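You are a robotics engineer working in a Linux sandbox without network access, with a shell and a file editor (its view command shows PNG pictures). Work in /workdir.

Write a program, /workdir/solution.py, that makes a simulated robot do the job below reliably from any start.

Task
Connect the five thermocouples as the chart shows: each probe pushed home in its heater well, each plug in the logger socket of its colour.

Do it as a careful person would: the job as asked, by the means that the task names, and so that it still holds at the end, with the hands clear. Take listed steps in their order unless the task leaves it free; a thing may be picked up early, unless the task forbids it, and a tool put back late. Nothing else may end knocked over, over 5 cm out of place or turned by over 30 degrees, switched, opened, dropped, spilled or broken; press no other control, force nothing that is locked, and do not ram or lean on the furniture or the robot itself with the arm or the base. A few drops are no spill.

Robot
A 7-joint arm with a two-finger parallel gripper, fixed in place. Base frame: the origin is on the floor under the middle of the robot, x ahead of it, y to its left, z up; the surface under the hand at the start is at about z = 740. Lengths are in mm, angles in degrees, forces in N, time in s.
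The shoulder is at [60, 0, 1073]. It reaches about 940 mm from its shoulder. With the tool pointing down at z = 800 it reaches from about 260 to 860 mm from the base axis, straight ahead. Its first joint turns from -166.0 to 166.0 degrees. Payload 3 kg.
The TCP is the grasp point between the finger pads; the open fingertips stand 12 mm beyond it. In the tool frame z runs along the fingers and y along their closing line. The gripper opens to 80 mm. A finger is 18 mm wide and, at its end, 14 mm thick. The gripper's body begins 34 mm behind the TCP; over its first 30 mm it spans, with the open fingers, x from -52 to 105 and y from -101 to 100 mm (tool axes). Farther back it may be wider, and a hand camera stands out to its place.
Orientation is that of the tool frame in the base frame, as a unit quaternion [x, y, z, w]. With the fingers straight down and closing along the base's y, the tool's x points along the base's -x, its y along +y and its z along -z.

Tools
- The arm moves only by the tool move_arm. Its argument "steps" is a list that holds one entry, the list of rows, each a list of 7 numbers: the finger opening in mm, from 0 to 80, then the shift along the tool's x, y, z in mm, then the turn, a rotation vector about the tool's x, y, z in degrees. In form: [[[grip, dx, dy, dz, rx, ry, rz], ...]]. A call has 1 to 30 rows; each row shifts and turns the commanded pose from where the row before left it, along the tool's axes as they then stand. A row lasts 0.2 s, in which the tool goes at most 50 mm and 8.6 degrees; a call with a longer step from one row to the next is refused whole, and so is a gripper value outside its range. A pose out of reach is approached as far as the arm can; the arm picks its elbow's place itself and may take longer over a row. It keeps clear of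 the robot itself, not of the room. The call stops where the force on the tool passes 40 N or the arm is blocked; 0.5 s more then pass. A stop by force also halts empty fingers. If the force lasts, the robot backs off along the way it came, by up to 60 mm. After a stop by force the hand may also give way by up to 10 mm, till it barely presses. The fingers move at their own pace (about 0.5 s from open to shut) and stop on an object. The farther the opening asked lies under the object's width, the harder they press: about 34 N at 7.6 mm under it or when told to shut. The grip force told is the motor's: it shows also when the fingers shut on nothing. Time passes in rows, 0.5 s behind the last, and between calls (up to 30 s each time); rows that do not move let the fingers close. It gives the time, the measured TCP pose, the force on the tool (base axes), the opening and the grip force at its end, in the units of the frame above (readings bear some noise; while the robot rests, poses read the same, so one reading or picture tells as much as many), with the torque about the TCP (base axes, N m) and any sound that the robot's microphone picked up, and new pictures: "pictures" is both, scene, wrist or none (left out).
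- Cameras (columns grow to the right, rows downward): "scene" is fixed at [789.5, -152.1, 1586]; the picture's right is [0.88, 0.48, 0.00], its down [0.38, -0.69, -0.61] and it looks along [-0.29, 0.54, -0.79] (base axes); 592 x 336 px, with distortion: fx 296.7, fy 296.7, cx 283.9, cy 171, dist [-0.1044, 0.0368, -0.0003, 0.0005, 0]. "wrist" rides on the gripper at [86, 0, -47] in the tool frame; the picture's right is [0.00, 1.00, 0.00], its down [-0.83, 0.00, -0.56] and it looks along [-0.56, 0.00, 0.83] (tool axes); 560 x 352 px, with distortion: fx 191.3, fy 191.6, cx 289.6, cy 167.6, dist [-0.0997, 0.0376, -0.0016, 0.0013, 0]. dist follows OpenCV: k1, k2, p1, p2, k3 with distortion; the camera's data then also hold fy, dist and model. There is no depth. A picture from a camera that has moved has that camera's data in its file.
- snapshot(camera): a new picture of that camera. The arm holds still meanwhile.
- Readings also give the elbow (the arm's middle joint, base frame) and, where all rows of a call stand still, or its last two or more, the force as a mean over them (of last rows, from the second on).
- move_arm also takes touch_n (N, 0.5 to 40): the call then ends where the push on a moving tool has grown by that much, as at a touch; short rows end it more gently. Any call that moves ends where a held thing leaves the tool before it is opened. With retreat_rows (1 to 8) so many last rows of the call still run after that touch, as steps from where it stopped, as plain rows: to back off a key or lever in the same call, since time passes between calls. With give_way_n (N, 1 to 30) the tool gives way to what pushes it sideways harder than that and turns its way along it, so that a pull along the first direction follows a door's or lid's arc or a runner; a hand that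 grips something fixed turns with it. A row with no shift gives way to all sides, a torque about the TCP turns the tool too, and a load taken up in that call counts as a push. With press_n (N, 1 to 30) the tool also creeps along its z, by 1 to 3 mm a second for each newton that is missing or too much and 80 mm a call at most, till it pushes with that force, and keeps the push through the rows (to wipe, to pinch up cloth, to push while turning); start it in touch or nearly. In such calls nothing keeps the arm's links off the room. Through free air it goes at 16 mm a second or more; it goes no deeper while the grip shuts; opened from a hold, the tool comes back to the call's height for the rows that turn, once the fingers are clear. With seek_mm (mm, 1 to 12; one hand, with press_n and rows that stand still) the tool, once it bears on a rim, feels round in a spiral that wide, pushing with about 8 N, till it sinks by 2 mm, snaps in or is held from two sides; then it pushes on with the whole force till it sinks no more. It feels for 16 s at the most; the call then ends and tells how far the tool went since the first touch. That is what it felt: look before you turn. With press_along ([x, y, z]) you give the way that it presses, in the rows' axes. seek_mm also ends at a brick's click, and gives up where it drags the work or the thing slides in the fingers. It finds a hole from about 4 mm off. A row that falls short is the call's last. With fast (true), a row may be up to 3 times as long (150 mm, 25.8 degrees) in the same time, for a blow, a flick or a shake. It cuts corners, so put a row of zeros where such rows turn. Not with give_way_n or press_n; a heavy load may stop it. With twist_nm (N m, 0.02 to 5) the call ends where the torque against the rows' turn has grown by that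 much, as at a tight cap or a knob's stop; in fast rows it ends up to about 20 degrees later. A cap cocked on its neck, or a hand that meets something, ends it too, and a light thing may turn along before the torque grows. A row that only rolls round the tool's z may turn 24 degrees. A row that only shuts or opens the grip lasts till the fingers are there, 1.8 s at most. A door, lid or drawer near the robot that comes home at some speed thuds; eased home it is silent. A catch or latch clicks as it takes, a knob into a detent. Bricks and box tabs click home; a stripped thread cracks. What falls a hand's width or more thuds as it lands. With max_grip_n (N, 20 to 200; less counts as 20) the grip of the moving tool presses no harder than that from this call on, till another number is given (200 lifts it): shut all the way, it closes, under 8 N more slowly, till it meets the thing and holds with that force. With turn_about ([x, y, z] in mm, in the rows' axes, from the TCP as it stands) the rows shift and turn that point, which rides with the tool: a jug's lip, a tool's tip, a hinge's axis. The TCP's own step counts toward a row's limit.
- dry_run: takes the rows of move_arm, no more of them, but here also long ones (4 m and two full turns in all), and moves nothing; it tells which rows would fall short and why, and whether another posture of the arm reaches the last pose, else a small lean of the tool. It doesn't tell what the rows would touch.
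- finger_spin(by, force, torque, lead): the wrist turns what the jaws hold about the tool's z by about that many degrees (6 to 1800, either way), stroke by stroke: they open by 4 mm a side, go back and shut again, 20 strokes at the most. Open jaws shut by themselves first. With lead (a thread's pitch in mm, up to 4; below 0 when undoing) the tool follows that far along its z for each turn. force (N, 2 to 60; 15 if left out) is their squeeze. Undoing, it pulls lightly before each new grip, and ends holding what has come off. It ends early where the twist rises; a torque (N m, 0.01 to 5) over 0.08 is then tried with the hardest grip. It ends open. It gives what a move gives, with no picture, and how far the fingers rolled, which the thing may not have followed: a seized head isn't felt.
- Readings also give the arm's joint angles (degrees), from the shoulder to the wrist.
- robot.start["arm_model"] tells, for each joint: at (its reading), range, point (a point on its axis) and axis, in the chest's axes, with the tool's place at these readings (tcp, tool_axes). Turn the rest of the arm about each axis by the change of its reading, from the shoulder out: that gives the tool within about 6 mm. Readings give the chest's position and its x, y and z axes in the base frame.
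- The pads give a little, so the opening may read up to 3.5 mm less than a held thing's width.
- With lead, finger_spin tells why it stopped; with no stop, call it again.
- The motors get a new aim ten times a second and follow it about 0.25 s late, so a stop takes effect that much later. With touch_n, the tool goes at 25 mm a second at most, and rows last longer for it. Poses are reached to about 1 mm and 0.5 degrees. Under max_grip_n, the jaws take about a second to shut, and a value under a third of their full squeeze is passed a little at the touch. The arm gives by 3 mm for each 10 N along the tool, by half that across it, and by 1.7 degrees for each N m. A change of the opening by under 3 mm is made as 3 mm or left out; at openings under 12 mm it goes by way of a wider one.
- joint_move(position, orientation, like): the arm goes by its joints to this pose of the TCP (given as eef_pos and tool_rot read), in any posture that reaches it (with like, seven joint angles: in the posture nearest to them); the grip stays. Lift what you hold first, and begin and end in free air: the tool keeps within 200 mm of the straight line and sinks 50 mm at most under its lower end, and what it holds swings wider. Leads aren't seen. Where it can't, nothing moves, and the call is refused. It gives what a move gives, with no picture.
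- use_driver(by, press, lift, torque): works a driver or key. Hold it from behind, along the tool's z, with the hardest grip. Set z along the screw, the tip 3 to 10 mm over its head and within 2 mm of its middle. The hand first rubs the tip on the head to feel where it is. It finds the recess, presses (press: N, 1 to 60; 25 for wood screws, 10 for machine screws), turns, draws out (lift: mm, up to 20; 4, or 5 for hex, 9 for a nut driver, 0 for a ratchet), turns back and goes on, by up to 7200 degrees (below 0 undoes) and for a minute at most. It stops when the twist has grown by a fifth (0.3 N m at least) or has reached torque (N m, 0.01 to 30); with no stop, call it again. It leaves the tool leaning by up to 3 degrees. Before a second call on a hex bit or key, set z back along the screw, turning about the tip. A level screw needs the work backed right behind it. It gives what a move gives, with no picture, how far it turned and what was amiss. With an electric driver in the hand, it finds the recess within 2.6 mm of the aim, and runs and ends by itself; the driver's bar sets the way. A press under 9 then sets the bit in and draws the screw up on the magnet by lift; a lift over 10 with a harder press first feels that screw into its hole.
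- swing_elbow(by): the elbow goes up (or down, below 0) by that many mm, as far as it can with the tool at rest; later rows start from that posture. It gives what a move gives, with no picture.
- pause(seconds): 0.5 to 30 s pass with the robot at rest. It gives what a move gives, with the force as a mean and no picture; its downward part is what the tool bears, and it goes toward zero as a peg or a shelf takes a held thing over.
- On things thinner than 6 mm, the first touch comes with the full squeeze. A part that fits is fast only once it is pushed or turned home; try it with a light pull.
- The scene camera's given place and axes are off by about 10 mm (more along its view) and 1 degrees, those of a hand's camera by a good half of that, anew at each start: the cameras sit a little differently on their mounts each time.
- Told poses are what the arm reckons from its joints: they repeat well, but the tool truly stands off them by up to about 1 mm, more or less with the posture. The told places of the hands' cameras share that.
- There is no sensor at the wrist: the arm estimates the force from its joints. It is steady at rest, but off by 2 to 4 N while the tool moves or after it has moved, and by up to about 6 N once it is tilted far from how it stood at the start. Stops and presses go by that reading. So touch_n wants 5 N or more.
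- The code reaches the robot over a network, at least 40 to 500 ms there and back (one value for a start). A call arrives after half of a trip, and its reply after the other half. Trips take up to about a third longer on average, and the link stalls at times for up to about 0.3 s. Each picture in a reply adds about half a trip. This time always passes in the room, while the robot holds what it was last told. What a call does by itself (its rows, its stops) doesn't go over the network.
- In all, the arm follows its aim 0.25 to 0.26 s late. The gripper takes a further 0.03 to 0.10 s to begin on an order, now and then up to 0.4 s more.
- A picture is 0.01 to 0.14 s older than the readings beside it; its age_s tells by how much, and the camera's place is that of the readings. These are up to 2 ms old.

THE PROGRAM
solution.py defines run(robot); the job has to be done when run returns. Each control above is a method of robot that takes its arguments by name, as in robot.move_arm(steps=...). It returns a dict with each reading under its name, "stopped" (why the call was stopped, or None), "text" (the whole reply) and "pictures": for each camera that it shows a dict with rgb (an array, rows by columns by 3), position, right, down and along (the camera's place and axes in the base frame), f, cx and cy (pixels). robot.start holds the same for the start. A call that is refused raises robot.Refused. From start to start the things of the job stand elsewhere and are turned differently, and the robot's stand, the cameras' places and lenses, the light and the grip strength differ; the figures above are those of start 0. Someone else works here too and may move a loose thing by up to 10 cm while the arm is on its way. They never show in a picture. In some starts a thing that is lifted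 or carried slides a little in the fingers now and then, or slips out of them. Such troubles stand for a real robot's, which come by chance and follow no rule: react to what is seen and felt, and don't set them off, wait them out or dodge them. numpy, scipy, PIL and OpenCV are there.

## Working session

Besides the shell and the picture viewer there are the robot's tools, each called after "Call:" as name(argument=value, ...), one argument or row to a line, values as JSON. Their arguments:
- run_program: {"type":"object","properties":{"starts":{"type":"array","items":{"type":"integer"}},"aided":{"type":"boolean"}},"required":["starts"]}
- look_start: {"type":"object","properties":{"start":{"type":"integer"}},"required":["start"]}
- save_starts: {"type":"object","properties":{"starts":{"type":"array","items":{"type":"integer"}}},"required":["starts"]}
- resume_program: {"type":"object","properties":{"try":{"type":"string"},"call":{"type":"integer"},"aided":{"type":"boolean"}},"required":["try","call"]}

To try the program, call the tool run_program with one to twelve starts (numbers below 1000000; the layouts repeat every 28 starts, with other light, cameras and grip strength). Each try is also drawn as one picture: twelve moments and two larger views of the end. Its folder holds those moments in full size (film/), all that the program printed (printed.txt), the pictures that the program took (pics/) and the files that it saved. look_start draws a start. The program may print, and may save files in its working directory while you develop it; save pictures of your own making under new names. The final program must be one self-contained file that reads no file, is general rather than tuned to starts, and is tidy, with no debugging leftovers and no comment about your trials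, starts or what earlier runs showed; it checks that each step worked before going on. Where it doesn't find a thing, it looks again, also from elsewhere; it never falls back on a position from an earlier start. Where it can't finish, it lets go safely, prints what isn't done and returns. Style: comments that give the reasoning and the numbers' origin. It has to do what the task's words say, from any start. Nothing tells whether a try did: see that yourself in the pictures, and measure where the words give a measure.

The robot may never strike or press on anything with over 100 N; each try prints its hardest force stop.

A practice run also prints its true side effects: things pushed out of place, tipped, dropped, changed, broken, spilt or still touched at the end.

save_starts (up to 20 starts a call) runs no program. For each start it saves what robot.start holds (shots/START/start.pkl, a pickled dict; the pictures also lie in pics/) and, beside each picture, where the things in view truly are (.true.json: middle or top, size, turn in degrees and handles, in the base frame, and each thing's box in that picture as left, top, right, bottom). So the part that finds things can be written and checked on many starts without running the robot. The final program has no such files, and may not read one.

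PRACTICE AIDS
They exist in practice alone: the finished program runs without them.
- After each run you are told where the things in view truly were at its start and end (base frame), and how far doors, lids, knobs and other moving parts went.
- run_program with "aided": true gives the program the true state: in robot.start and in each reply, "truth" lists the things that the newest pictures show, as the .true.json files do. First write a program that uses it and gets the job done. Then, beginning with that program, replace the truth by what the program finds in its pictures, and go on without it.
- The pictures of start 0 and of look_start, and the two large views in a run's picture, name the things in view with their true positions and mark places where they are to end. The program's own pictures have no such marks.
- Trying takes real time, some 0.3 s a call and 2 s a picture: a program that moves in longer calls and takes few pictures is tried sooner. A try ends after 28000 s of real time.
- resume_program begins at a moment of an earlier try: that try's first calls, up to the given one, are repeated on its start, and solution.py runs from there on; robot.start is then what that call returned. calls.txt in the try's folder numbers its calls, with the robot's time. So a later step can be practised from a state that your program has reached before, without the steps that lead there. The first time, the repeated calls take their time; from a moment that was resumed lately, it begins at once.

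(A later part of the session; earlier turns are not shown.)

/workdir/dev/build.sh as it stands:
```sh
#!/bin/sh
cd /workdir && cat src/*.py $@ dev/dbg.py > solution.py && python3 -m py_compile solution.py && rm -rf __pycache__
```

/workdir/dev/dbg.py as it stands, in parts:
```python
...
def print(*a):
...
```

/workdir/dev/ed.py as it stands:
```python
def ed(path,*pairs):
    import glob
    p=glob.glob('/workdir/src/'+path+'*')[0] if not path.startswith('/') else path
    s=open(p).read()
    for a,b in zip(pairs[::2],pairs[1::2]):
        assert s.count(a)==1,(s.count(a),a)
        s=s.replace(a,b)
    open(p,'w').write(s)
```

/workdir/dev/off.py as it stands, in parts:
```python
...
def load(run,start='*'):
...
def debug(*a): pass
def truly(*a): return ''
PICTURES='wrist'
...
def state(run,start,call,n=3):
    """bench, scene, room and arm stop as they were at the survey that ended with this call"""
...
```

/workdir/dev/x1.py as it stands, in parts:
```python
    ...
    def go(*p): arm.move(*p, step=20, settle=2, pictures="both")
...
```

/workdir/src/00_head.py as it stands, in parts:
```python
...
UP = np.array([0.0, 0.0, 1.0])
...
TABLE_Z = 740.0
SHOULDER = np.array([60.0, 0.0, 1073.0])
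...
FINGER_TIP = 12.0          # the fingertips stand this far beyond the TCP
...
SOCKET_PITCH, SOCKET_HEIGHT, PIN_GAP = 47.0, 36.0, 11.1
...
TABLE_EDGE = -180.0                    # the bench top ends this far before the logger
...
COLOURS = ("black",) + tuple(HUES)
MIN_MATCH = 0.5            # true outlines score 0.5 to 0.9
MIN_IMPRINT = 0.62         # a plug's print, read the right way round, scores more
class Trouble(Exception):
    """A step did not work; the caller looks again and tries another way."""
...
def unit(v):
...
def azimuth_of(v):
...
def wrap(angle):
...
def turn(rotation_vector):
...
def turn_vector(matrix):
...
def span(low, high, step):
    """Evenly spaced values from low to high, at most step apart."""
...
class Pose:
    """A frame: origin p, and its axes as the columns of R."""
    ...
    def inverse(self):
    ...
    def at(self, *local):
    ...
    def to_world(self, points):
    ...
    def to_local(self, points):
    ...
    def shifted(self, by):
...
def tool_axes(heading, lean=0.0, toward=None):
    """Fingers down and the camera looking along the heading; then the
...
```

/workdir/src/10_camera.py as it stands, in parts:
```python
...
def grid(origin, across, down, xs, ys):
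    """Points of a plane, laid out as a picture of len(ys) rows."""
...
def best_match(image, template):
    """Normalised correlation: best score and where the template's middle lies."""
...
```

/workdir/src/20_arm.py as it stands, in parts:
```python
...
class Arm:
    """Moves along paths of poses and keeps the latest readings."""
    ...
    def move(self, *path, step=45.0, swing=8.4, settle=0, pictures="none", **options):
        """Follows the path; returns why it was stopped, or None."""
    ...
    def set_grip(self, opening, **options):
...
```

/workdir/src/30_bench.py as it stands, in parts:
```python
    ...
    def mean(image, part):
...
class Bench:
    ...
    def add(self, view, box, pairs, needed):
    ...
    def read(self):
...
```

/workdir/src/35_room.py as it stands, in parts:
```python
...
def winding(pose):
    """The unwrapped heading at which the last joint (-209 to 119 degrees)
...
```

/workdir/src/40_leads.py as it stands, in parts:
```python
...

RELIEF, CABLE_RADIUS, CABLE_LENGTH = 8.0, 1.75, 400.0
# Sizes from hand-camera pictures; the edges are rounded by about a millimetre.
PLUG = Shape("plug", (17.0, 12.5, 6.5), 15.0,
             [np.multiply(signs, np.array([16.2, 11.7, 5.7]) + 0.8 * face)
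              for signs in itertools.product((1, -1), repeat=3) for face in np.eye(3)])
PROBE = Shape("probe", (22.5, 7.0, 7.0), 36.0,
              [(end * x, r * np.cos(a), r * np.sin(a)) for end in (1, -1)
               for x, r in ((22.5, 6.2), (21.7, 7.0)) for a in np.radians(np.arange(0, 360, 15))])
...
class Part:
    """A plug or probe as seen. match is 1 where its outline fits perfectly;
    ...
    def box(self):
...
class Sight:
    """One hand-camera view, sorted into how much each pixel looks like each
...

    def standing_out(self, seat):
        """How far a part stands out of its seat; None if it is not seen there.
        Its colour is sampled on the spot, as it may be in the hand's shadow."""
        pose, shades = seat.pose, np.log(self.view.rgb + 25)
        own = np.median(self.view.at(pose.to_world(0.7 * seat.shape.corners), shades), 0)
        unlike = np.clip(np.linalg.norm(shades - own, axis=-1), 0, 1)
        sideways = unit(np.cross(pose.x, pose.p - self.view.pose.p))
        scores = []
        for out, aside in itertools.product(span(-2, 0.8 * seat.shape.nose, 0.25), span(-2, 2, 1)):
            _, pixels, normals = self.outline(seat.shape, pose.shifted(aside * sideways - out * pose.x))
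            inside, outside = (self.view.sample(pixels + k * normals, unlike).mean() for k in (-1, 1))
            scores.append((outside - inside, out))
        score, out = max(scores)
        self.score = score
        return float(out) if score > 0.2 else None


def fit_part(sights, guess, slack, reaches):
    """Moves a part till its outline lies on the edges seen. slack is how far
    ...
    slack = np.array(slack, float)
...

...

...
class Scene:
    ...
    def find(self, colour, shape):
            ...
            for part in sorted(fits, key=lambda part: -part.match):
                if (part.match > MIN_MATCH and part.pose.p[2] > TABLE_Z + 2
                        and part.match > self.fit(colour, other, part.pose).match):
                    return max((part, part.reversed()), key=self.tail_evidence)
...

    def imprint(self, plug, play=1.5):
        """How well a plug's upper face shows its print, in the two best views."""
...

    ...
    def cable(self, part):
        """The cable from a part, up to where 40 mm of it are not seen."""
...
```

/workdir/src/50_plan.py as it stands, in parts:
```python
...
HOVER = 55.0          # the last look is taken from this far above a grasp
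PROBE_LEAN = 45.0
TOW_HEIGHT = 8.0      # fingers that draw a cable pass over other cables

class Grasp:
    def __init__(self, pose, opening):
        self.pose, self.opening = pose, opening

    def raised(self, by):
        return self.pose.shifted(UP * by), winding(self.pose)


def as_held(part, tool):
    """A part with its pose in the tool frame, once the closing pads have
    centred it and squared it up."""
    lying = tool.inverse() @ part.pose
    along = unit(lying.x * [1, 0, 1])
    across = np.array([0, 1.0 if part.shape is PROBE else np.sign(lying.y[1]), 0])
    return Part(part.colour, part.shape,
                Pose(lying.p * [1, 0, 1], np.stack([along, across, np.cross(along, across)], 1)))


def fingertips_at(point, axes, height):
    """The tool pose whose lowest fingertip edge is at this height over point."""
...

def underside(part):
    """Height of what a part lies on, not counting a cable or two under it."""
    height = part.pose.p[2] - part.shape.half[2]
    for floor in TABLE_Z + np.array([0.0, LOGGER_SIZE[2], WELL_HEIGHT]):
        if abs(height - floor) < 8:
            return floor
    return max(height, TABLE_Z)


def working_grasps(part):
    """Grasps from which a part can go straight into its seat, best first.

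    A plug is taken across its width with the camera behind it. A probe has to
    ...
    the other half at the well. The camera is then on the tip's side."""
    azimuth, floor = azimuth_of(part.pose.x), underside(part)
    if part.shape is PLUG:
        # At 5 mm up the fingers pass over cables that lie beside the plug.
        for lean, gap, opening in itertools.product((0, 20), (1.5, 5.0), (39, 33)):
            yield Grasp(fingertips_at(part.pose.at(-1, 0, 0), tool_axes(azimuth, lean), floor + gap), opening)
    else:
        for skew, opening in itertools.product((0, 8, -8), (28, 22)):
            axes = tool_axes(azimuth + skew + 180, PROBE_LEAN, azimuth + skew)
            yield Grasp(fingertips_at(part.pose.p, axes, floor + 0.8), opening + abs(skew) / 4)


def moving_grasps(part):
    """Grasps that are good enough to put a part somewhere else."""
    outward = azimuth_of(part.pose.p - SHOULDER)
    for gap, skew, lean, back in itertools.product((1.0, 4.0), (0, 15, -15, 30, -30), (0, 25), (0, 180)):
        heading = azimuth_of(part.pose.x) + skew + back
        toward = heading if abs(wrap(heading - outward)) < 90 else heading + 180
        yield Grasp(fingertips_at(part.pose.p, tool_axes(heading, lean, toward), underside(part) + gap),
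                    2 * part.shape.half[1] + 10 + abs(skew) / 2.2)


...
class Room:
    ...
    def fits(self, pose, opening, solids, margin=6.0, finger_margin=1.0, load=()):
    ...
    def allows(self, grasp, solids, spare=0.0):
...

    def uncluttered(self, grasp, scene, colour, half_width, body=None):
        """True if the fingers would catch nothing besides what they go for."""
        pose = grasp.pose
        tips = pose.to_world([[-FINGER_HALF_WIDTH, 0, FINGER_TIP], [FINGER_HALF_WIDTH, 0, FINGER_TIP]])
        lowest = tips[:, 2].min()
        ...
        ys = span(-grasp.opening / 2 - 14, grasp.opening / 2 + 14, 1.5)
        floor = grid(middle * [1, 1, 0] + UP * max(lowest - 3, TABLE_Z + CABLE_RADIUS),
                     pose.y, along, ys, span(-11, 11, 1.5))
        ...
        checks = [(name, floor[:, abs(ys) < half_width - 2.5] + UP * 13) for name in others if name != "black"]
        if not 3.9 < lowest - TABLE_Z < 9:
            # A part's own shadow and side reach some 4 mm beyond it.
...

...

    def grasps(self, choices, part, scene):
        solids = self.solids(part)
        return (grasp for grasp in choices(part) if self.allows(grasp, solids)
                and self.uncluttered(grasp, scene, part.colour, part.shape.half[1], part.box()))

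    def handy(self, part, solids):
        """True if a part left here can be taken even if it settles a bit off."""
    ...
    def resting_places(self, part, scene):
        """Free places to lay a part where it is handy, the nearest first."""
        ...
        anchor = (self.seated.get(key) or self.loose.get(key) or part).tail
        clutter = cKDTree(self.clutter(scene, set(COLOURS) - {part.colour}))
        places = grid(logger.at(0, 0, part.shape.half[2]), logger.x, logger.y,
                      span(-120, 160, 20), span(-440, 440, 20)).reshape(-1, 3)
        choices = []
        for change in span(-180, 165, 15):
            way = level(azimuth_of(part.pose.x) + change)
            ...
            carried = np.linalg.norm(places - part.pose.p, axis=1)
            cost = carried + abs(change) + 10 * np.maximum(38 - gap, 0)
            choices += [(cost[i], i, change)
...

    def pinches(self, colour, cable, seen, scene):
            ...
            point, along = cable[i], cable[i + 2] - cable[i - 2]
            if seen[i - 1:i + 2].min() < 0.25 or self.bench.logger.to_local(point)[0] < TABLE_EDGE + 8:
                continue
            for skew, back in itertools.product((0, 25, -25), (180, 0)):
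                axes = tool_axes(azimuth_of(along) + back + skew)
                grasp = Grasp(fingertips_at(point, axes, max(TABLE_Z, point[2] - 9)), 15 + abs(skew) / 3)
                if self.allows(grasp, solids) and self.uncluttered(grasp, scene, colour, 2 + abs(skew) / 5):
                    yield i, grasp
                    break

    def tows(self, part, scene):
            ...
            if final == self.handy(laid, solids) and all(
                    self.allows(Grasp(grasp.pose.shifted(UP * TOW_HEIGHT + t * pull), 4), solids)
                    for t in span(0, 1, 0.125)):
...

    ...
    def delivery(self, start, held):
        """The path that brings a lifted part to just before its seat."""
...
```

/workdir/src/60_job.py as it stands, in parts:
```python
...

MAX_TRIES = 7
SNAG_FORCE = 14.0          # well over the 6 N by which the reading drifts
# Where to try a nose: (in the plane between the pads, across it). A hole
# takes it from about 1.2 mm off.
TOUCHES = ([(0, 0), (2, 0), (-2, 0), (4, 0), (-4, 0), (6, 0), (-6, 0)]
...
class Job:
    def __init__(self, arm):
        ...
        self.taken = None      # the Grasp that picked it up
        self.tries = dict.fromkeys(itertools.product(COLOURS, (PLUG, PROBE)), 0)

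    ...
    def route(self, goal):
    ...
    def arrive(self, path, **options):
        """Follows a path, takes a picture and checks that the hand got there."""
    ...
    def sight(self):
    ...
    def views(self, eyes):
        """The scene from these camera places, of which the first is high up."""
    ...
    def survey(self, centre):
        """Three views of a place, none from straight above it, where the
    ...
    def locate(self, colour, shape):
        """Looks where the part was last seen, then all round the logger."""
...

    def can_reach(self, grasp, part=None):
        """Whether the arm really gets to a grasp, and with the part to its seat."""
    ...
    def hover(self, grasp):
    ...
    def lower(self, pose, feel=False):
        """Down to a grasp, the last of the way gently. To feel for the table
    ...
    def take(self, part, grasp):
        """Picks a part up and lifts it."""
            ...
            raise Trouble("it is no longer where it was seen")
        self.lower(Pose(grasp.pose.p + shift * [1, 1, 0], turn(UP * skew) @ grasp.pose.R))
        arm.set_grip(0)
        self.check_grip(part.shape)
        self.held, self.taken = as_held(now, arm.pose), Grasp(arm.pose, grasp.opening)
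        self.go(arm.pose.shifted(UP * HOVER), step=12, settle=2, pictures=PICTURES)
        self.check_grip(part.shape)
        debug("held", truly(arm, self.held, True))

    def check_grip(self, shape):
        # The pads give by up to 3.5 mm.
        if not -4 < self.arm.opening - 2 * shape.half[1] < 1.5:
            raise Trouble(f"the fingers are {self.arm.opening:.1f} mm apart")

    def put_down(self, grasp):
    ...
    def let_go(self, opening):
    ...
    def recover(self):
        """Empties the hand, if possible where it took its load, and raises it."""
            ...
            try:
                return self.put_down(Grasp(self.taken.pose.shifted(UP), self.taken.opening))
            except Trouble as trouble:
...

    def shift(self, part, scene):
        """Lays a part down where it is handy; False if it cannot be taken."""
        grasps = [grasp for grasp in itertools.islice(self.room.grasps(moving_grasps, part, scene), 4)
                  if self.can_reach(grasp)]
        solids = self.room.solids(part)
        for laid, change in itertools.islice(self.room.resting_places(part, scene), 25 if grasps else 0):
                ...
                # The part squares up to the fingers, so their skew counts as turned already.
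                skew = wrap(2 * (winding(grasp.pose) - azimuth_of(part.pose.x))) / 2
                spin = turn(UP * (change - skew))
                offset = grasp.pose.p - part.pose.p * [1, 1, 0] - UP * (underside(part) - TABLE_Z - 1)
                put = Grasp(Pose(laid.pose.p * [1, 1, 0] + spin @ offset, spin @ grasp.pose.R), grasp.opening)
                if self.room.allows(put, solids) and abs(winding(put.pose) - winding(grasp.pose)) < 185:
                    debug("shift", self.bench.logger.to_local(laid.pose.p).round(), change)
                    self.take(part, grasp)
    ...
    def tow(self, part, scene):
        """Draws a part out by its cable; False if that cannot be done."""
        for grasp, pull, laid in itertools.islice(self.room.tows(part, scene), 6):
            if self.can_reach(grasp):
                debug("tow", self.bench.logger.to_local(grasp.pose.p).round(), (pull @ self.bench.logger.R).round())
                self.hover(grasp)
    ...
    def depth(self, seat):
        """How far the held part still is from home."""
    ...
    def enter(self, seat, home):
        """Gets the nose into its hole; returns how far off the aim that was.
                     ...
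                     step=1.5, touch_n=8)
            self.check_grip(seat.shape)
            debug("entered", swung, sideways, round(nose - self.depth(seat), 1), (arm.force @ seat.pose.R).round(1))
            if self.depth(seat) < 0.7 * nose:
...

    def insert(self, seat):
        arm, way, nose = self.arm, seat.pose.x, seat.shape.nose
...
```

View /workdir/v/a.png

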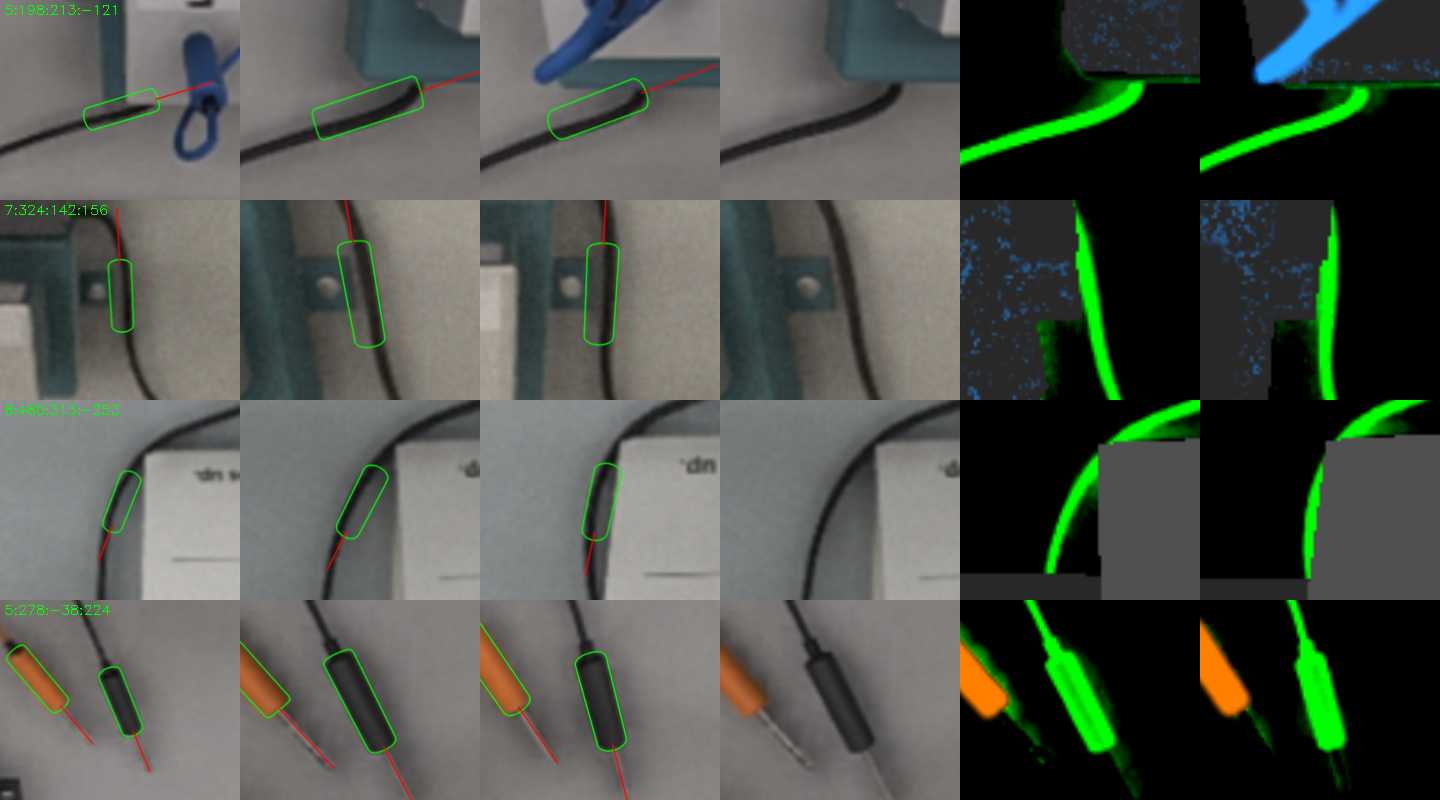

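```bash
cd /workdir/dev; cp -r ../src ../dev/src_r014; python3 - <<'E'
from ed import ed
import re
s=open('/workdir/src/40_leads.py').read()
a=s.index('    def standing_out'); b=s.index('def fit_part')
s=s[:a]+'''    def standing_out(self, seat):
        """How far a probe stands out of its well, by the top of its handle
        seen from the side; None if it is not there. Its colour is sampled on
        the spot, as it may be in the hand's shadow."""
        pose, (length, radius, _) = seat.pose, PROBE.half
        xs, ys = span(-13, 13, 0.25), span(-length - 30, 12, 0.25)
        shades = np.log(25 + self.view.at(
            grid(pose.p, unit(np.cross(pose.x, pose.p - self.view.pose.p)), pose.x, xs, ys)))
        own = np.median(shades[abs(ys + 14) < 5][:, abs(xs) < 4], (0, 1))
        x, y = np.meshgrid(span(-10, 10, 0.25), span(-4, 12, 0.25))
        body = (abs(x) < radius) & (y > 0) | (abs(x) < RELIEF_RADIUS) & (seat.colour == "black")
        score, (row, _) = best_match(np.clip(np.linalg.norm(shades - own, axis=-1), 0, 1)[ys < -7],
                                     cv2.GaussianBlur(np.float32(~body), (0, 0), 2))
        # The rounded edge makes the top look a millimetre lower than it is.
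        return float(y.mean() - ys[row] - length + 1) if score > 0.65 else None


'''+s[b:]
open('/workdir/src/40_leads.py','w').write(s)
ed('40','''RELIEF, CABLE_RADIUS, CABLE_LENGTH = 8.0, 1.75, 400.0
''','''RELIEF, RELIEF_RADIUS, PIN_RADIUS = 8.0, 3.5, 2.0
CABLE_RADIUS, CABLE_LENGTH = 1.75, 400.0
''','''                if (part.match > MIN_MATCH and part.pose.p[2] > TABLE_Z + 2
''','''                if (part.match > MIN_MATCH and part.pose.p[2] > TABLE_Z + 2 and self.stout(part)
''','''    def imprint(self''','''    def stout(self, part):
        """The mains cords are black too, but too thin to darken both flanks."""
        flanks = grid(part.pose.p, part.pose.x, np.cross(UP, part.pose.x), span(-14, 14, 2), np.array([-4.5, 4.5]))
        return part.colour != "black" or np.median(
            [s.view.at(flanks, s.rgb).mean(-1).max(0) for s in self.sights]) < 0.6

    def imprint(self''')
ed('50','''class Grasp:
    def __init__(self, pose, opening):
        self.pose, self.opening = pose, opening
''','''class Grasp:
    """A tool pose, the opening to come down with, and the width of the catch."""

    def __init__(self, pose, opening, width):
        self.pose, self.opening, self.width = pose, opening, width

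    def moved(self, pose):
        return Grasp(pose, self.opening, self.width)

    def resembles(self, other):
        change = self.pose.inverse() @ other.pose
        return np.linalg.norm(change.p) < 3 and np.linalg.norm(turn_vector(change.R)) < 7
''','''    lying = tool.inverse() @ part.pose
''','''    lying = tool.inverse() @ part.pose
    if abs(lying.y[1]) < 0.7:
        return Part(part.colour, part.shape, lying)
''','''tool_axes(azimuth, lean), floor + gap), opening)
''','''tool_axes(azimuth, lean), floor + gap), opening, width)
''','''opening + abs(skew) / 4)
''','''opening + abs(skew) / 4, width)
''','''    azimuth, floor = azimuth_of(part.pose.x), underside(part)
    if''','''    azimuth, floor, width = azimuth_of(part.pose.x), underside(part), 2 * part.shape.half[1]
    if''','''    outward = azimuth_of(part.pose.p - SHOULDER)
    for gap, skew, lean, back in itertools.product((1.0, 4.0), (0, 15, -15, 30, -30), (0, 25), (0, 180)):
        heading = azimuth_of(part.pose.x) + skew + back
        toward = heading if abs(wrap(heading - outward)) < 90 else heading + 180
        yield Grasp(fingertips_at(part.pose.p, tool_axes(heading, lean, toward), underside(part) + gap),
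                    2 * part.shape.half[1] + 10 + abs(skew) / 2.2)
''','''    outward, azimuth = azimuth_of(part.pose.p - SHOULDER), azimuth_of(part.pose.x)
    length, width, _ = 2 * part.shape.half
    skews = (0,) if part.shape is PLUG else (0, 15, -15, 30, -30)
    for gap, skew, lean, back in itertools.product((1.0, 4.0), skews, (0, 25), (0, 180)):
        heading = azimuth + skew + back
        toward = heading if abs(wrap(heading - outward)) < 90 else heading + 180
        yield Grasp(fingertips_at(part.pose.p, tool_axes(heading, lean, toward), underside(part) + gap),
                    width + 10 + abs(skew) / 2.2, width)
    # Beside the equipment the hand only fits lengthwise. It then takes the end
    # faces just above the nose and the relief; leaning, it gets a whole corner of a plug.
    for lean, toward, heading in itertools.product((20, 32), (90, -90), (90, -90)):
        axes = tool_axes(azimuth + heading, lean, azimuth + toward)
        above, downhill = RELIEF_RADIUS, 0.0
        if part.shape is PLUG:
            above, downhill = PIN_GAP / 2 * np.sin(np.radians(lean)) + PIN_RADIUS, -6 * np.sign(axes[2, 0])
        yield Grasp(Pose(part.pose.p + axes @ [downhill, 0, -FINGER_TIP - above - 0.4], axes), length + 8, length)
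''','''    def uncluttered(self, grasp, scene, colour, half_width, body=None):
        """True if the fingers would catch nothing besides what they go for."""
        pose = grasp.pose
''','''    def uncluttered(self, grasp, scene, colour, body=None):
        """True if the fingers would catch nothing besides what they go for."""
        pose, half_width = grasp.pose, grasp.width / 2
''','''        floor = grid(middle * [1, 1, 0] + UP * max(lowest - 3, TABLE_Z + CABLE_RADIUS),''','''        floor = grid(middle * [1, 1, 0] + UP * (floor_under(lowest - 4) + CABLE_RADIUS),''',
'''        if not 3.9 < lowest - TABLE_Z < 9:''','''        if lowest - floor[0, 0, 2] < CABLE_RADIUS + 0.4:''',
'''def underside(part):
    """Height of what a part lies on, not counting a cable or two under it."""
    height = part.pose.p[2] - part.shape.half[2]
    for''','''def floor_under(height):
    """The surface at about this height, not counting a cable or two on it."""
    for''','''    return max(height, TABLE_Z)
''','''    return max(height, TABLE_Z)


def underside(part):
    return floor_under(part.pose.to_world(part.shape.corners)[:, 2].min())
''','''    def grasps(self, choices, part, scene):
        solids = self.solids(part)
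        return (grasp for grasp in choices(part) if self.allows(grasp, solids)
                and self.uncluttered(grasp, scene, part.colour, part.shape.half[1], part.box()))
''','''    def grasps(self, choices, part, scene=None):
        """The choices that fit; with a scene, only those clear of cables."""
        solids = self.solids(part)
        return (grasp for grasp in choices(part) if self.allows(grasp, solids)
                and (scene is None or self.uncluttered(grasp, scene, part.colour, part.box())))
''','''        clutter = cKDTree(self.clutter(scene, set(COLOURS) - {part.colour}))
''','''        # A probe's cable goes along with it; half of a plug's stays where it lies.
        clutter = cKDTree(self.clutter(scene, [c for c in COLOURS if c != part.colour or part.shape is PLUG]))
''','''        choices = []
        for change in''','''        onward = np.linalg.norm(places - logger.at(-70, 0, 0), axis=1) * (part.shape is PLUG)
        choices = []
        for change in''','''            cost = carried + abs(change) + 10''','''            cost = carried + 0.7 * onward + abs(change) + 10''',
'''            if seen[i - 1:i + 2].min() < 0.25 or self.bench.logger.to_local(point)[0] < TABLE_EDGE + 8:
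''','''            if (seen[i - 1:i + 2].min() < 0.25 or self.bench.logger.to_local(point)[0] < TABLE_EDGE + 8
                    or point[2] > cable[0, 2] + 15):
''','''15 + abs(skew) / 3)
                if self.allows(grasp, solids) and self.uncluttered(grasp, scene, colour, 2 + abs(skew) / 5):
                    yield i, grasp
''','''15 + abs(skew) / 3,
                              2 * CABLE_RADIUS + 0.5 + abs(skew) / 2.5)
                if self.allows(grasp, solids) and self.uncluttered(grasp, scene, colour):
                    yield i, grasp
''','''self.allows(Grasp(grasp.pose.shifted(UP * TOW_HEIGHT + t * pull), 4), solids)''','''self.allows(grasp.moved(grasp.pose.shifted(UP * TOW_HEIGHT + t * pull)), solids)''')

s=open('/workdir/src/60_job.py').read()
a=s.index('    def insert(self, seat)')
s=s[:a]+'''    def push(self, home, seat):
        """Pushes the held part on till it snaps home, and lets go."""
        self.arm.heard = ""
        # Push fits take up to 25 N, and the reading may be 6 N off.
        for force in (22, 35):
            self.arm.move(home.shifted(seat.pose.x * 14), step=1.4, touch_n=force, pictures=PICTURES)
            debug("pushed", round(self.depth(seat), 1), (self.arm.force @ seat.pose.R).round(1), self.arm.heard)
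            if "snap" in self.arm.heard:
                return self.let_go(2 * seat.shape.half[1] + 9)
        raise Trouble("it did not snap home")

    def insert(self, seat):
        arm = self.arm
        self.arrive(self.room.delivery(arm.here, self.held), step=20, touch_n=SNAG_FORCE)
        debug("held", truly(arm, self.held, True))
        home = seat.pose @ self.held.pose.inverse()
        before = home.shifted(-seat.pose.x * (seat.shape.nose + 14))
        self.go(before, step=10, touch_n=SNAG_FORCE, pictures=PICTURES)
        try:
            # On the way in the hand comes back over the hole, which sets the part straight.
            self.push(home.shifted(0.3 * self.enter(seat, home)), seat)
        except Trouble:
            arm.move(before, step=4)
            raise

    def standing_out(self, seat):
        """Measures a seated probe from where the hand is after letting it go."""
        axes = tool_axes(azimuth_of(self.bench.heater.x), PROBE_LEAN)
        pose = Pose(seat.pose.p - HOVER * axes[:, 2], axes)
        if np.linalg.norm(self.arm.pose.p - pose.p) > 15:
            self.arrive(self.route((pose, winding(pose))))
        out = self.sight().standing_out(seat)
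        debug("out", out, truly(self.arm, seat))
        return out

    def reseat(self, seat, swing):
        """Frees a cable that is caught under a probe's handle: draws the probe
        half out, turns it so that its cable swings aside, and pushes it home."""
        arm, heading = self.arm, azimuth_of(self.bench.heater.x)
        # So high on the handle, the palm clears the cables of the other probes.
        grasp = Grasp(Pose(seat.pose.p + UP * 18, tool_axes(heading)), 26, 2 * PROBE.half[1])
        self.hover(grasp)
        self.lower(grasp.pose)
        self.close(grasp, seat)
        turned = Pose(arm.pose.p, tool_axes(heading + swing))
        # The arm gives up to 8 mm before the push fit does.
        self.go(arm.pose.shifted(UP * 20), step=2, pictures=PICTURES)
        arm.move((turned.shifted(UP * 20), heading + swing), swing=6, twist_nm=1.0, settle=2, pictures=PICTURES)
        self.push(Pose(turned.p, arm.pose.R), seat)

    def seat(self, part, grasp):
        key = (part.colour, part.shape)
        seat = self.room.seat(*key)
        self.take(part, grasp)
        self.insert(seat)
        self.room.seated[key] = seat
        del self.room.loose[key]
        if part.shape is PROBE:
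            self.settle(seat)

    def settle(self, seat):
        """A probe also snaps in on top of a cable, and then stands out by 3 mm."""
        swings = [100, -100, -100, 100]
        while (self.standing_out(seat) or 0) > MAX_OUT:
            self.doubts[seat.colour, PROBE] = "is not quite home"
            if not swings:
                return
            self.reseat(seat, swings.pop(0))
        self.doubts.pop((seat.colour, PROBE), None)

    # -- the order of work

    def next_part(self):
        """The part to see to next, or None.

        All plugs go first, as a connected lead hangs across the sockets beside
        its own; on each side from the logger outward, so that each cable is
        laid on top of those before it. The probes then go in reverse, and no
        two cables get linked. A plug that lies under another lead waits."""
        room, logger = self.room, self.bench.logger
        plugs, probes = ([(colour, shape) for colour in COLOURS
                          if (colour, shape) not in room.seated and self.tries[colour, shape] < MAX_TRIES]
                         for shape in (PLUG, PROBE))
        probes = [(colour, PROBE) for colour, _ in room.seated if (colour, PROBE) in probes]

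        def urgency(key):
            # Between the sides: a cable to an outer well passes the inner ones, so its probe should come later.
            beyond = [k for k in plugs if self.outward[k[0]] / self.outward[key[0]] > 1]
            return len(beyond), abs(self.bench.well_of[key[0]] - 2)

        free = [key for key in plugs if key not in room.loose or room.loose[key].free > COVERED]
        return max(free, key=urgency) if free else probes[-1] if probes else max(plugs, key=urgency, default=None)

    def advance(self, part, scene):
        """One step with a part: seats it, or else makes it handy."""
        debug("==", part.colour, part.shape.name, self.bench.logger.to_local(part.pose.p).round(), round(wrap(azimuth_of(part.pose.x) - azimuth_of(self.bench.logger.x))), round(part.match, 2), "free", part.free, truly(self.arm, part))
        # A cable across a plug's front would ride along on it.
        if part.shape is PROBE or (part.free > 45 and scene.imprint(part) > MIN_IMPRINT):
            for grasp in self.untried(self.room.grasps(working_grasps, part, scene)):
                if self.can_reach(grasp, part):
                    return self.seat(part, grasp)
        if not (self.shift(part, scene, self.room.grasps(moving_grasps, part, scene)) or self.tow(part, scene)
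                or self.shift(part, scene, self.room.grasps(moving_grasps, part))):
            raise Trouble("there is no way to take it")

    def work(self):
        put_off = set()
        while (key := self.next_part()) is not None:
            try:
                part, scene = self.locate(*key)
                if key not in put_off and self.next_part() != key:
                    put_off.add(key)
                    continue
                self.advance(part, scene)
            except Trouble as trouble:
                print(f"{key[0]} {key[1].name}: {trouble}")
                self.recover()
            self.tries[key] += 1
            put_off.clear()

    def take_stock(self):
        """Notes how far out each lead lies (to the left above 0), going by the
        nearest point of the stretch of cable behind its plug."""
        logger = self.bench.logger
        for side in (-1, 1):
            self.survey(logger.at(60, side * 280, 0))
        for (colour, shape), part in self.room.loose.items():
            if shape is PLUG:
                leg = logger.to_local(part.pose.p - np.outer(span(0, CABLE_LENGTH / 2, 10), part.pose.x))
                self.outward[colour] = np.copysign(np.linalg.norm(leg - [-90, 0, 0], axis=1).min(), leg[0, 1])
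        debug("outward", {k: round(v) for k, v in self.outward.items()})

    def run(self):
        logger = self.bench.logger
        self.take_stock()
        self.work()
        self.views([logger.at(*eye) for eye in ((-130, 0, 310), (-110, 60, 210), (-110, -60, 210), (20, -60, 260), (20, 60, 260))])
        self.views([logger.at(-150, 0, 330)])
        print("seated", len(self.room.seated), self.doubts)


def run(robot):
    Job(Arm(robot)).run()
'''
open('/workdir/src/60_job.py','w').write(s)
ed('60','''MAX_TRIES = 7
''','''MAX_TRIES = 7
MAX_OUT = 2.0              # the height of a probe is measured to about 1 mm
COVERED = 75.0             # nose, body and relief of a plug, and a finger's width
''','''        self.tries = dict''','''        self.failed = []       # Grasps that caught nothing, or the wrong thing
        self.doubts = {}       # what is amiss with seated parts
        self.outward = dict.fromkeys(COLOURS, 999.0)
        self.tries = dict''',
'''    def can_reach(self''','''    def untried(self, grasps):
        """The first few grasps that have not failed before."""
        return itertools.islice((g for g in grasps if not any(map(g.resembles, self.failed))), 4)

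    def can_reach(self''',
'''        self.lower(Pose(grasp.pose.p + shift * [1, 1, 0], turn(UP * skew) @ grasp.pose.R))
        arm.set_grip(0)
        self.check_grip(part.shape)
        self.held, self.taken = as_held(now, arm.pose), Grasp(arm.pose, grasp.opening)
        self.go(arm.pose.shifted(UP * HOVER), step=12, settle=2, pictures=PICTURES)
        self.check_grip(part.shape)
        debug("held", truly(arm, self.held, True))

    def check_grip(self, shape):
        # The pads give by up to 3.5 mm.
        if not -4 < self.arm.opening - 2 * shape.half[1] < 1.5:
''','''        self.failed.append(grasp)
        self.lower(Pose(grasp.pose.p + shift * [1, 1, 0], turn(UP * skew) @ grasp.pose.R))
        self.close(grasp, now)
        self.go(arm.pose.shifted(UP * HOVER), step=12, settle=2, pictures=PICTURES)
        self.check_grip()
        self.failed.pop()
        debug("held", truly(arm, self.held, True))

    def close(self, grasp, part):
        self.arm.set_grip(0, pictures=PICTURES)
        self.taken = grasp.moved(self.arm.pose)
        self.check_grip()
        self.held = as_held(part, self.arm.pose)

    def check_grip(self):
        # The pads give by up to 3.5 mm.
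        if not -4 < self.arm.opening - self.taken.width < 1.5:
''','''self.put_down(Grasp(self.taken.pose.shifted(UP), self.taken.opening))''','''self.put_down(self.taken.moved(self.taken.pose.shifted(UP)))''',
'''    def shift(self, part, scene):''','''    def shift(self, part, scene, grasps):''',
'''        grasps = [grasp for grasp in itertools.islice(self.room.grasps(moving_grasps, part, scene), 4)
                  if self.can_reach(grasp)]
''','''        grasps = [grasp for grasp in self.untried(grasps) if self.can_reach(grasp)]
''','''wrap(2 * (winding(grasp.pose) - azimuth_of(part.pose.x))) / 2''','''wrap(4 * (winding(grasp.pose) - azimuth_of(part.pose.x))) / 4''',
'''put = Grasp(Pose(laid.pose.p * [1, 1, 0] + spin @ offset, spin @ grasp.pose.R), grasp.opening)''','''put = grasp.moved(Pose(laid.pose.p * [1, 1, 0] + spin @ offset, spin @ grasp.pose.R))''',
'''round(), change)''','''round(), change, "w", grasp.width)''',
'''            if self.can_reach(grasp):
                debug("tow"''','''            if not any(map(grasp.resembles, self.failed)) and self.can_reach(grasp):
                self.failed.append(grasp)
                debug("tow"''',
'''            self.check_grip(seat.shape)
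''','''            self.check_grip()
''')
E
cat x1.py; ./build.sh; python3 - <<'E'
import sys; sys.path.insert(0,'/workdir/dev')
from off import *
R={}
for tag,col,z,view,pose in pickle.load(open('cache/seatviews.pkl','rb')):
    s=Sight.__new__(Sight); s.view=view; view.rgb=np.float32(view.rgb)
    R.setdefault(z,[]).append(s.standing_out(Part(col,PROBE,pose)))
    R.setdefault('empty',[]).append(s.standing_out(Part(col,PROBE,pose.shifted(pose.y*21))))
print({k:sorted(set(v),key=str) for k,v in R.items()})
for st,c in ((5,198),(7,324),(8,480),(5,278),(3,335),(0,301),(10,419)):
    L,b,sc,room,here,p=state(14,st,c); print(st,c,p and b.logger.to_local(p.pose.p).round())
E
```

```text
def run(robot):
    arm = Arm(robot); arm.grip = 0.0
    arm.move(settle=1, pictures="both")
    P0 = arm.pose; U, V = level(45), level(135); O = np.array([474., 376, 740])
    def S(u, v, z, h): return upright_stop(O + u * U + v * V + z * UP, 45 + h)
    B = (P0.shifted(-50 * U + 6 * UP), 45)
    home = [S(-100, 120, 170, -108), S(-124, 120, 70, -108)]
    def go(*p): arm.move(*p, step=20, settle=2, pictures="both")
    go(B, S(80, 0, 170, 0), *home)
    for path in ([S(-160, 40, 130, -108), S(-150, -94, 250, -108), S(-100, -94, 270, 0), S(80, 0, 230, 0)],
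                 [S(-160, 40, 130, -108), S(-150, -150, 250, -108), S(0, -150, 270, -108), S(80, 0, 250, -108), S(80, 0, 250, 0)]):
        go(*path[:2]); go(*path[2:]); go(B, (P0, 45))
        go(B, *path[::-1], home[1])
{837.0: [-0.25, -0.5, -0.75, 0.0, 0.25, 0.5, 0.75, 1.0, 1.25], 'empty': [1.5, 12.5, 14.5, 2.25, 2.5, 6.75, 9.5, None], 840.0: [2.75, 3.25, 3.75]}
5 198 None
7 324 [140. 156.   4.]
8 480 [ 313. -253.    7.]
5 278 [-38. 224.   7.]
3 335 [-18. 164.   7.]
0 301 [-126.  232.   11.]
10 419 [-37. 200.   7.]
```

```bash
cd /workdir/dev; python3 - <<'E'
import sys; sys.path.insert(0,'/workdir/dev')
from off import *
for st,c in ((7,324),(7,337),(8,475),(8,480),(5,278),(3,335),(3,278),(1,253),(1,219),(10,300),(11,246),(4,10),(6,10),(2,12)):
    L,b,sc,room,here,p=state(14,st,c)
    for sh in (PLUG,PROBE):
      part=room.loose.get(('black',sh))
      if part:
        out=[]
        for w in (0,4.5,5.5):
            flanks = grid(part.pose.p, part.pose.x, np.cross(UP, part.pose.x), span(-14, 14, 2), np.array([-w, w]))
            out.append(np.median([s.view.at(flanks, s.rgb).mean(-1).max(0) for s in sc.sights],1).round(2))
        print(st,c,sh.name,b.logger.to_local(part.pose.p).round(),round(part.match,2),*out)
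E
```

```text
7 324 probe [140. 156.   4.] 0.64 [0.39 0.45 0.39] [0.42 0.39 0.41] [0.4  0.4  0.42]
7 337 probe [130. 156.   3.] 0.68 [0.38 0.43 0.36] [0.4 0.4 0.4] [0.38 0.41 0.41]
8 475 probe [ 263. -212.    3.] 0.62 [0.5  0.57 0.53] [0.6  0.58 0.56] [0.64 0.59 0.57]
8 480 probe [ 313. -253.    7.] 0.74 [0.55 0.56 0.46] [0.6  0.59 0.52] [0.59 0.6  0.57]
5 278 probe [-38. 224.   7.] 0.89 [0.35 0.4  0.35] [0.31 0.32 0.3 ] [0.37 0.3  0.34]
3 278 probe [-22. 208.   7.] 0.87 [0.31 0.34 0.27] [0.32 0.28 0.32] [0.37 0.31 0.3 ]
1 253 probe [-18. 166.   7.] 0.88 [0.38 0.42 0.37] [0.34 0.31 0.32] [0.39 0.31 0.37]
1 219 probe [-16. 165.   7.] 0.86 [0.42 0.49 0.48] [0.31 0.4  0.32] [0.35 0.36 0.31]
10 300 probe [181. 219.  67.] 0.6 [0.   0.15 0.14] [0.   1.04 0.18] [0.   1.02 0.18]
11 246 probe [-52. 235.   7.] 0.84 [0.33 0.27 0.32] [0.35 0.32 0.31] [0.4  0.31 0.36]
4 10 plug [155. 192.   7.] 0.69 [0.46 0.37 0.34] [0.51 0.91 0.62] [0.53 0.87 0.67]
4 10 probe [154. 236.   7.] 0.75 [0.24 0.29 0.27] [0.28 0.35 0.33] [0.29 0.35 0.33]
6 10 probe [-21. 223.  10.] 0.57 [0.2  0.21 0.  ] [0.26 0.31 0.  ] [0.28 0.34 0.  ]
2 12 plug [ 63. 181.   6.] 0.73 [0.37 0.32 0.  ] [0.42 0.69 0.  ] [0.41 0.45 0.  ]
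2 12 probe [ 58. 225.   7.] 0.62 [0.27 0.37 0.  ] [0.33 0.46 0.  ] [0.33 0.46 0.  ]
```

```bash
cd /workdir/dev; python3 - <<'E'
import sys; sys.path.insert(0,'/workdir/dev')
from off import *
np.set_printoptions(linewidth=200,suppress=True)
for st,c in ((7,324),(8,480),(5,278),(10,300)):
    L,b,sc,room,here,p=state(14,st,c)
    part=room.loose.get(('black',PROBE))
    g = grid(part.pose.p, part.pose.x, np.cross(UP, part.pose.x), span(-14, 14, 2), span(-14,14,2))
    print(st,c,part.pose.R.round(2).tolist(), b.grey)
    for s in sc.sights: print(np.median(s.view.at(g, s.rgb).mean(-1),1).round(2))
E
```

```text
7 324 [[-0.67, 0.74, -0.0], [-0.74, -0.67, -0.0], [-0.0, 0.0, 1.0]] [156. 150. 140.]
[0.67 0.65 0.62 0.54 0.33 0.17 0.25 0.39 0.46 0.43 0.39 0.4  0.45 0.47 0.47]
[0.76 0.74 0.72 0.6  0.34 0.24 0.29 0.45 0.49 0.4  0.41 0.43 0.47 0.53 0.52]
[0.76 0.73 0.71 0.62 0.36 0.21 0.22 0.39 0.43 0.41 0.43 0.44 0.52 0.58 0.57]
8 480 [[0.9, -0.43, -0.0], [0.43, 0.9, 0.0], [0.0, -0.0, 1.0]] [141. 145. 146.]
[0.83 0.82 0.78 0.65 0.41 0.25 0.38 0.55 0.61 0.6  0.59 0.6  0.62 0.65 0.69]
[0.72 0.71 0.67 0.47 0.23 0.21 0.41 0.56 0.6  0.59 0.6  0.6  0.59 0.58 0.58]
[0.82 0.79 0.79 0.73 0.42 0.21 0.27 0.46 0.52 0.52 0.63 1.03 1.13 1.13 1.13]
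5 278 [[0.44, -0.9, 0.0], [0.9, 0.44, 0.0], [-0.0, -0.0, 1.0]] [142. 138. 136.]
[0.81 0.82 0.82 0.7  0.43 0.3  0.32 0.35 0.33 0.3  0.41 0.63 0.71 0.73 0.75]
[0.81 0.81 0.82 0.63 0.32 0.34 0.39 0.4  0.33 0.25 0.31 0.54 0.62 0.64 0.7 ]
[0.67 0.62 0.61 0.55 0.31 0.27 0.31 0.35 0.37 0.31 0.4  0.66 0.71 0.73 0.77]
10 300 [[0.37, -0.93, -0.06], [0.91, 0.38, -0.18], [0.19, 0.01, 0.98]] [140. 139. 135.]
[0. 0. 0. 0. 0. 0. 0. 0. 0. 0. 0. 0. 0. 0. 0.]
[1.02 1.02 1.02 0.17 0.1  0.13 0.16 0.15 0.56 1.05 1.02 1.03 1.02 1.03 1.03]
[1.04 1.05 1.07 0.58 0.09 0.12 0.13 0.14 0.16 0.17 0.19 0.25 1.06 1.05 1.06]
```

```bash
cd /workdir/dev; python3 - <<'E'
from ed import ed
s=open('/workdir/src/40_leads.py').read()
a=s.index('    def stout'); b=s.index('    def imprint')
s=s[:a]+'''    def is_cord(self, part):
        """A black mains cord with a shadow beside it fills a probe's outline,
        but one flank is then about twice as bright as the other."""
        flanks = grid(part.pose.p, part.pose.x, np.cross(UP, part.pose.x), span(-14, 14, 2), np.array([-4.0, 4.0]))
        shades = np.log(0.05 + np.median([s.view.at(flanks, s.rgb).mean(-1) for s in self.sights], 2))
        return part.colour == "black" and np.median(np.ptp(shades, axis=1)) > 0.33

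'''+s[b:]
open('/workdir/src/40_leads.py','w').write(s)
ed('40','and self.stout(part)','and not self.is_cord(part)','''        xs, ys = span(-13, 13, 0.25), span(-length - 30, 12, 0.25)
        shades = np.log(25 + self.view.at(
            grid(pose.p, unit(np.cross(pose.x, pose.p - self.view.pose.p)), pose.x, xs, ys)))
        own = np.median(shades[abs(ys + 14) < 5][:, abs(xs) < 4], (0, 1))
''','''        xs, ys = span(-13, 13, 0.25), span(-length - 12, 12, 0.25)
        rgb = self.view.at(grid(pose.p, unit(np.cross(pose.x, pose.p - self.view.pose.p)), pose.x, xs, ys), self.rgb)
        own = np.median(rgb[abs(ys) < 12][:, abs(xs) < 4], (0, 1))
        unlike = np.clip(np.linalg.norm(np.log((rgb + 0.17) / (own + 0.17)), axis=-1), 0, 1)
''','''best_match(np.clip(np.linalg.norm(shades - own, axis=-1), 0, 1)[ys < -7],
                                     cv2.Gaus''','''best_match(unlike[ys < -7], cv2.Gaus''','if score > 0.65 else None','if score > 0.6 and own.min() < 0.55 else None')
E
./build.sh; python3 - <<'E'
import sys; sys.path.insert(0,'/workdir/dev')
from off import *
R={}
for tag,col,z,view,pose in pickle.load(open('cache/seatviews.pkl','rb')):
    s=Sight.__new__(Sight); s.view=view; s.rgb=np.float32(view.rgb)/145
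    R.setdefault(z,[]).append(s.standing_out(Part(col,PROBE,pose)))
    R.setdefault('empty',[]).append(s.standing_out(Part(col,PROBE,pose.shifted(pose.y*21))))
print({k:sorted(set(v),key=str) for k,v in R.items()})
for st,c in ((5,198),(7,324),(8,480),(5,278),(3,278),(1,253),(11,246),(4,12),(2,12)):
    L,b,sc,room,here,p=state(14,st,c); p=room.loose.get(('black',PROBE)); print(st,c,p and b.logger.to_local(p.pose.p).round())
for st in (0,1,2,3,4,6,8):
    L,b,sc,room,here,p=state(14,st,22); t=time.time()
    print(st,p.colour,b.logger.to_local(p.pose.p).round(),[(g.width,round(winding(g.pose)-45),(g.pose.z@b.logger.y).round(2)) for g in room.grasps(moving_grasps,p,sc)],[(b.logger.to_local(l.pose.p).round()[:2],c) for l,c in itertools.islice(room.resting_places(p,sc),2)],round(time.time()-t,1))
E
```

```text
{837.0: [-0.25, -0.5, -0.75, -1.0, 0.0, 0.25, 0.5, 0.75, 1.0], 'empty': [2.5, None], 840.0: [2.5, 3.0, 3.25, 3.5]}
5 198 None
7 324 None
8 480 None
5 278 [-38. 224.   7.]
3 278 [-22. 208.   7.]
1 253 [-18. 166.   7.]
11 246 [-52. 235.   7.]
4 12 None
2 12 None
0 purple [ 136. -191.    7.] [(np.float64(34.0), 52, np.float64(0.27)), (np.float64(34.0), -128, np.float64(0.27)), (np.float64(34.0), -128, np.float64(0.42))] [(array([-80., -20.]), np.float64(30.0)), (array([-80., -40.]), np.float64(30.0))] 0.2
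1 black [-23. 166.   7.] [(np.float64(25.0), -7, np.float64(0.0)), (np.float64(25.0), 173, np.float64(0.0)), (np.float64(25.0), -7, np.float64(-0.05)), (np.float64(25.0), 173, np.float64(-0.05)), (np.float64(25.0), -7, np.float64(0.0)), (np.float64(25.0), 173, np.float64(0.0)), (np.float64(25.0), -7, np.float64(-0.05)), (np.float64(25.0), 173, np.float64(-0.05)), (np.float64(34.0), 83, np.float64(-0.34)), (np.float64(34.0), 83, np.float64(-0.53))] [(array([-80., 100.]), np.float64(0.0)), (array([-80., 120.]), np.float64(0.0))] 0.2
2 black [ 64. 181.   6.] [(np.float64(34.0), 90, np.float64(-0.34)), (np.float64(34.0), -90, np.float64(-0.34)), (np.float64(34.0), 90, np.float64(-0.53)), (np.float64(34.0), -90, np.float64(-0.53))] [(array([-80.,  40.]), np.float64(0.0)), (array([-80.,  60.]), np.float64(0.0))] 0.2
3 black [-12. 166.   6.] [(np.float64(25.0), 6, np.float64(0.04)), (np.float64(25.0), 186, np.float64(0.04)), (np.float64(34.0), 96, np.float64(-0.34)), (np.float64(34.0), -84, np.float64(-0.34)), (np.float64(34.0), 96, np.float64(-0.53))] [(array([-80., 100.]), np.float64(0.0)), (array([-80.,  80.]), np.float64(0.0))] 0.2
4 black [155. 192.   7.] [] [(array([-80.,  80.]), np.float64(0.0)), (array([-80., 100.]), np.float64(0.0))] 0.2
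6 purple [  53. -179.    6.] [(np.float64(34.0), 102, np.float64(0.33)), (np.float64(34.0), -78, np.float64(0.33)), (np.float64(34.0), 102, np.float64(0.52)), (np.float64(34.0), -78, np.float64(0.52))] [(array([-80., -60.]), np.float64(0.0)), (array([-80., -40.]), np.float64(0.0))] 0.2
8 black [-10. 190.   6.] [(np.float64(25.0), -11, np.float64(-0.08)), (np.float64(25.0), 169, np.float64(-0.08)), (np.float64(25.0), -11, np.float64(-0.08)), (np.float64(25.0), 169, np.float64(-0.08)), (np.float64(34.0), 79, np.float64(-0.34)), (np.float64(34.0), 79, np.float64(-0.52))] [(array([-80., 120.]), np.float64(0.0)), (array([-80., 140.]), np.float64(0.0))] 0.2
```

```bash
cd /workdir/dev; python3 - <<'E'
import sys; sys.path.insert(0,'/workdir/dev')
from off import *
L,b,sc,room,here,p=state(14,4,22)
print(np.linalg.norm((p.pose.p-SHOULDER)[:2]))
for g in moving_grasps(p):
    so=room.solids(p); pose=g.pose
    flange = pose.at(0, 0, -207) - SHOULDER; along = flange @ pose.z
    print(g.width,round(np.hypot(along, np.linalg.norm(flange - along * pose.z) - 88)),winding(g.pose),room.fits(g.pose,g.opening,so),room.uncluttered(g,sc,p.colour,p.box()))
E
python3 t8.py 14 2 black | tail -22
```

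```text
777.7197453258859
25.0 699 37.84744917033055 False False
25.0 699 217.84744917033052 False False
25.0 634 37.84744917033056 False False
25.0 634 217.84744917033052 False False
25.0 698 37.84744917033055 False True
25.0 698 217.84744917033052 False True
25.0 633 37.84744917033056 False True
25.0 633 217.84744917033052 False True
34.0 678 127.84744917033058 False True
34.0 678 -52.15255082966945 False True
34.0 729 127.84744917033056 True True
34.0 729 None True True
34.0 674 127.84744917033056 False False
34.0 674 -52.15255082966944 False False
34.0 752 127.84744917033056 True True
34.0 752 None True True
0:249 black plug [-89. 198.   6.] t90 [ 2.56  0.5  -0.48  0.65  0.93  0.42 56.  ]
0:249 black probe [-19. 229.   7.] t90 [48.06 -4.05  0.    0.56  0.    0.   11.  ]
0:287 black plug [-89. 197.   6.] t90 [ 1.79  0.5   0.14  0.78  0.95  0.35 56.  ]
10:183 black plug [-53. 181.   6.] t90 [ 1.49  0.5   0.71  0.81  0.95  0.32 56.  ]
11:117 black probe [-23. 235.   7.] t90 None
11:168 black probe [-24. 235.   7.] t90 [  1.05  -0.     0.     0.65   0.     0.   115.  ]
11:192 black plug [-90. 209.   6.] t90 [ 0.88  0.5   0.62  0.65  0.93  0.42 93.  ]
11:192 black probe [-33. 231.   7.] t90 [  1.78  -0.     0.     0.82   0.     0.   148.  ]
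2:110 black probe [ 31. 227.   7.] t90 None
2:203 black probe [ 31. 215.   7.] t90 [ 1.3 -0.   0.   0.8  0.   0.  88. ]
4:165 black probe [ 14. 258.   7.] t90 None
4:190 black plug [-30. 195.   6.] t90 [ 1.3   0.5  -0.02  0.59  0.94  0.4  86.  ]
4:190 black probe [ -6. 213.   7.] t90 [  1.16  -0.     0.     0.61   0.     0.   113.  ]
4:208 black probe [ -6. 212.   7.] t90 [  2.01  -0.     0.     0.58   0.     0.   112.  ]
5:119 black plug [-52. 159.   6.] t90 [ 0.71  0.5   0.34  0.85  0.95  0.38 81.  ]
5:119 black probe [-33. 228.   7.] t90 [ 1.97 -0.   -0.    0.91  0.    0.   88.  ]
5:154 black probe [-32. 228.   7.] t90 None
6:228 black probe [-15. 198.   7.] t90 [ 0.55 -0.   -0.    0.65  0.    0.    0.  ]
6:283 black plug [-122.  135.    6.] t90 None
8:130 black probe [-177.  209.    7.] t90 [ 1.42 -0.    0.    0.77  0.    0.   30.  ]
black plug 27 xy 1.1 z 0.5+-0.0 yaw 0.5 match min 0.52 0.88 0.5
black probe 37 xy 1.4 z -0.1+-0.6 yaw 0.0 match min 0.53 0.0 0.0
```

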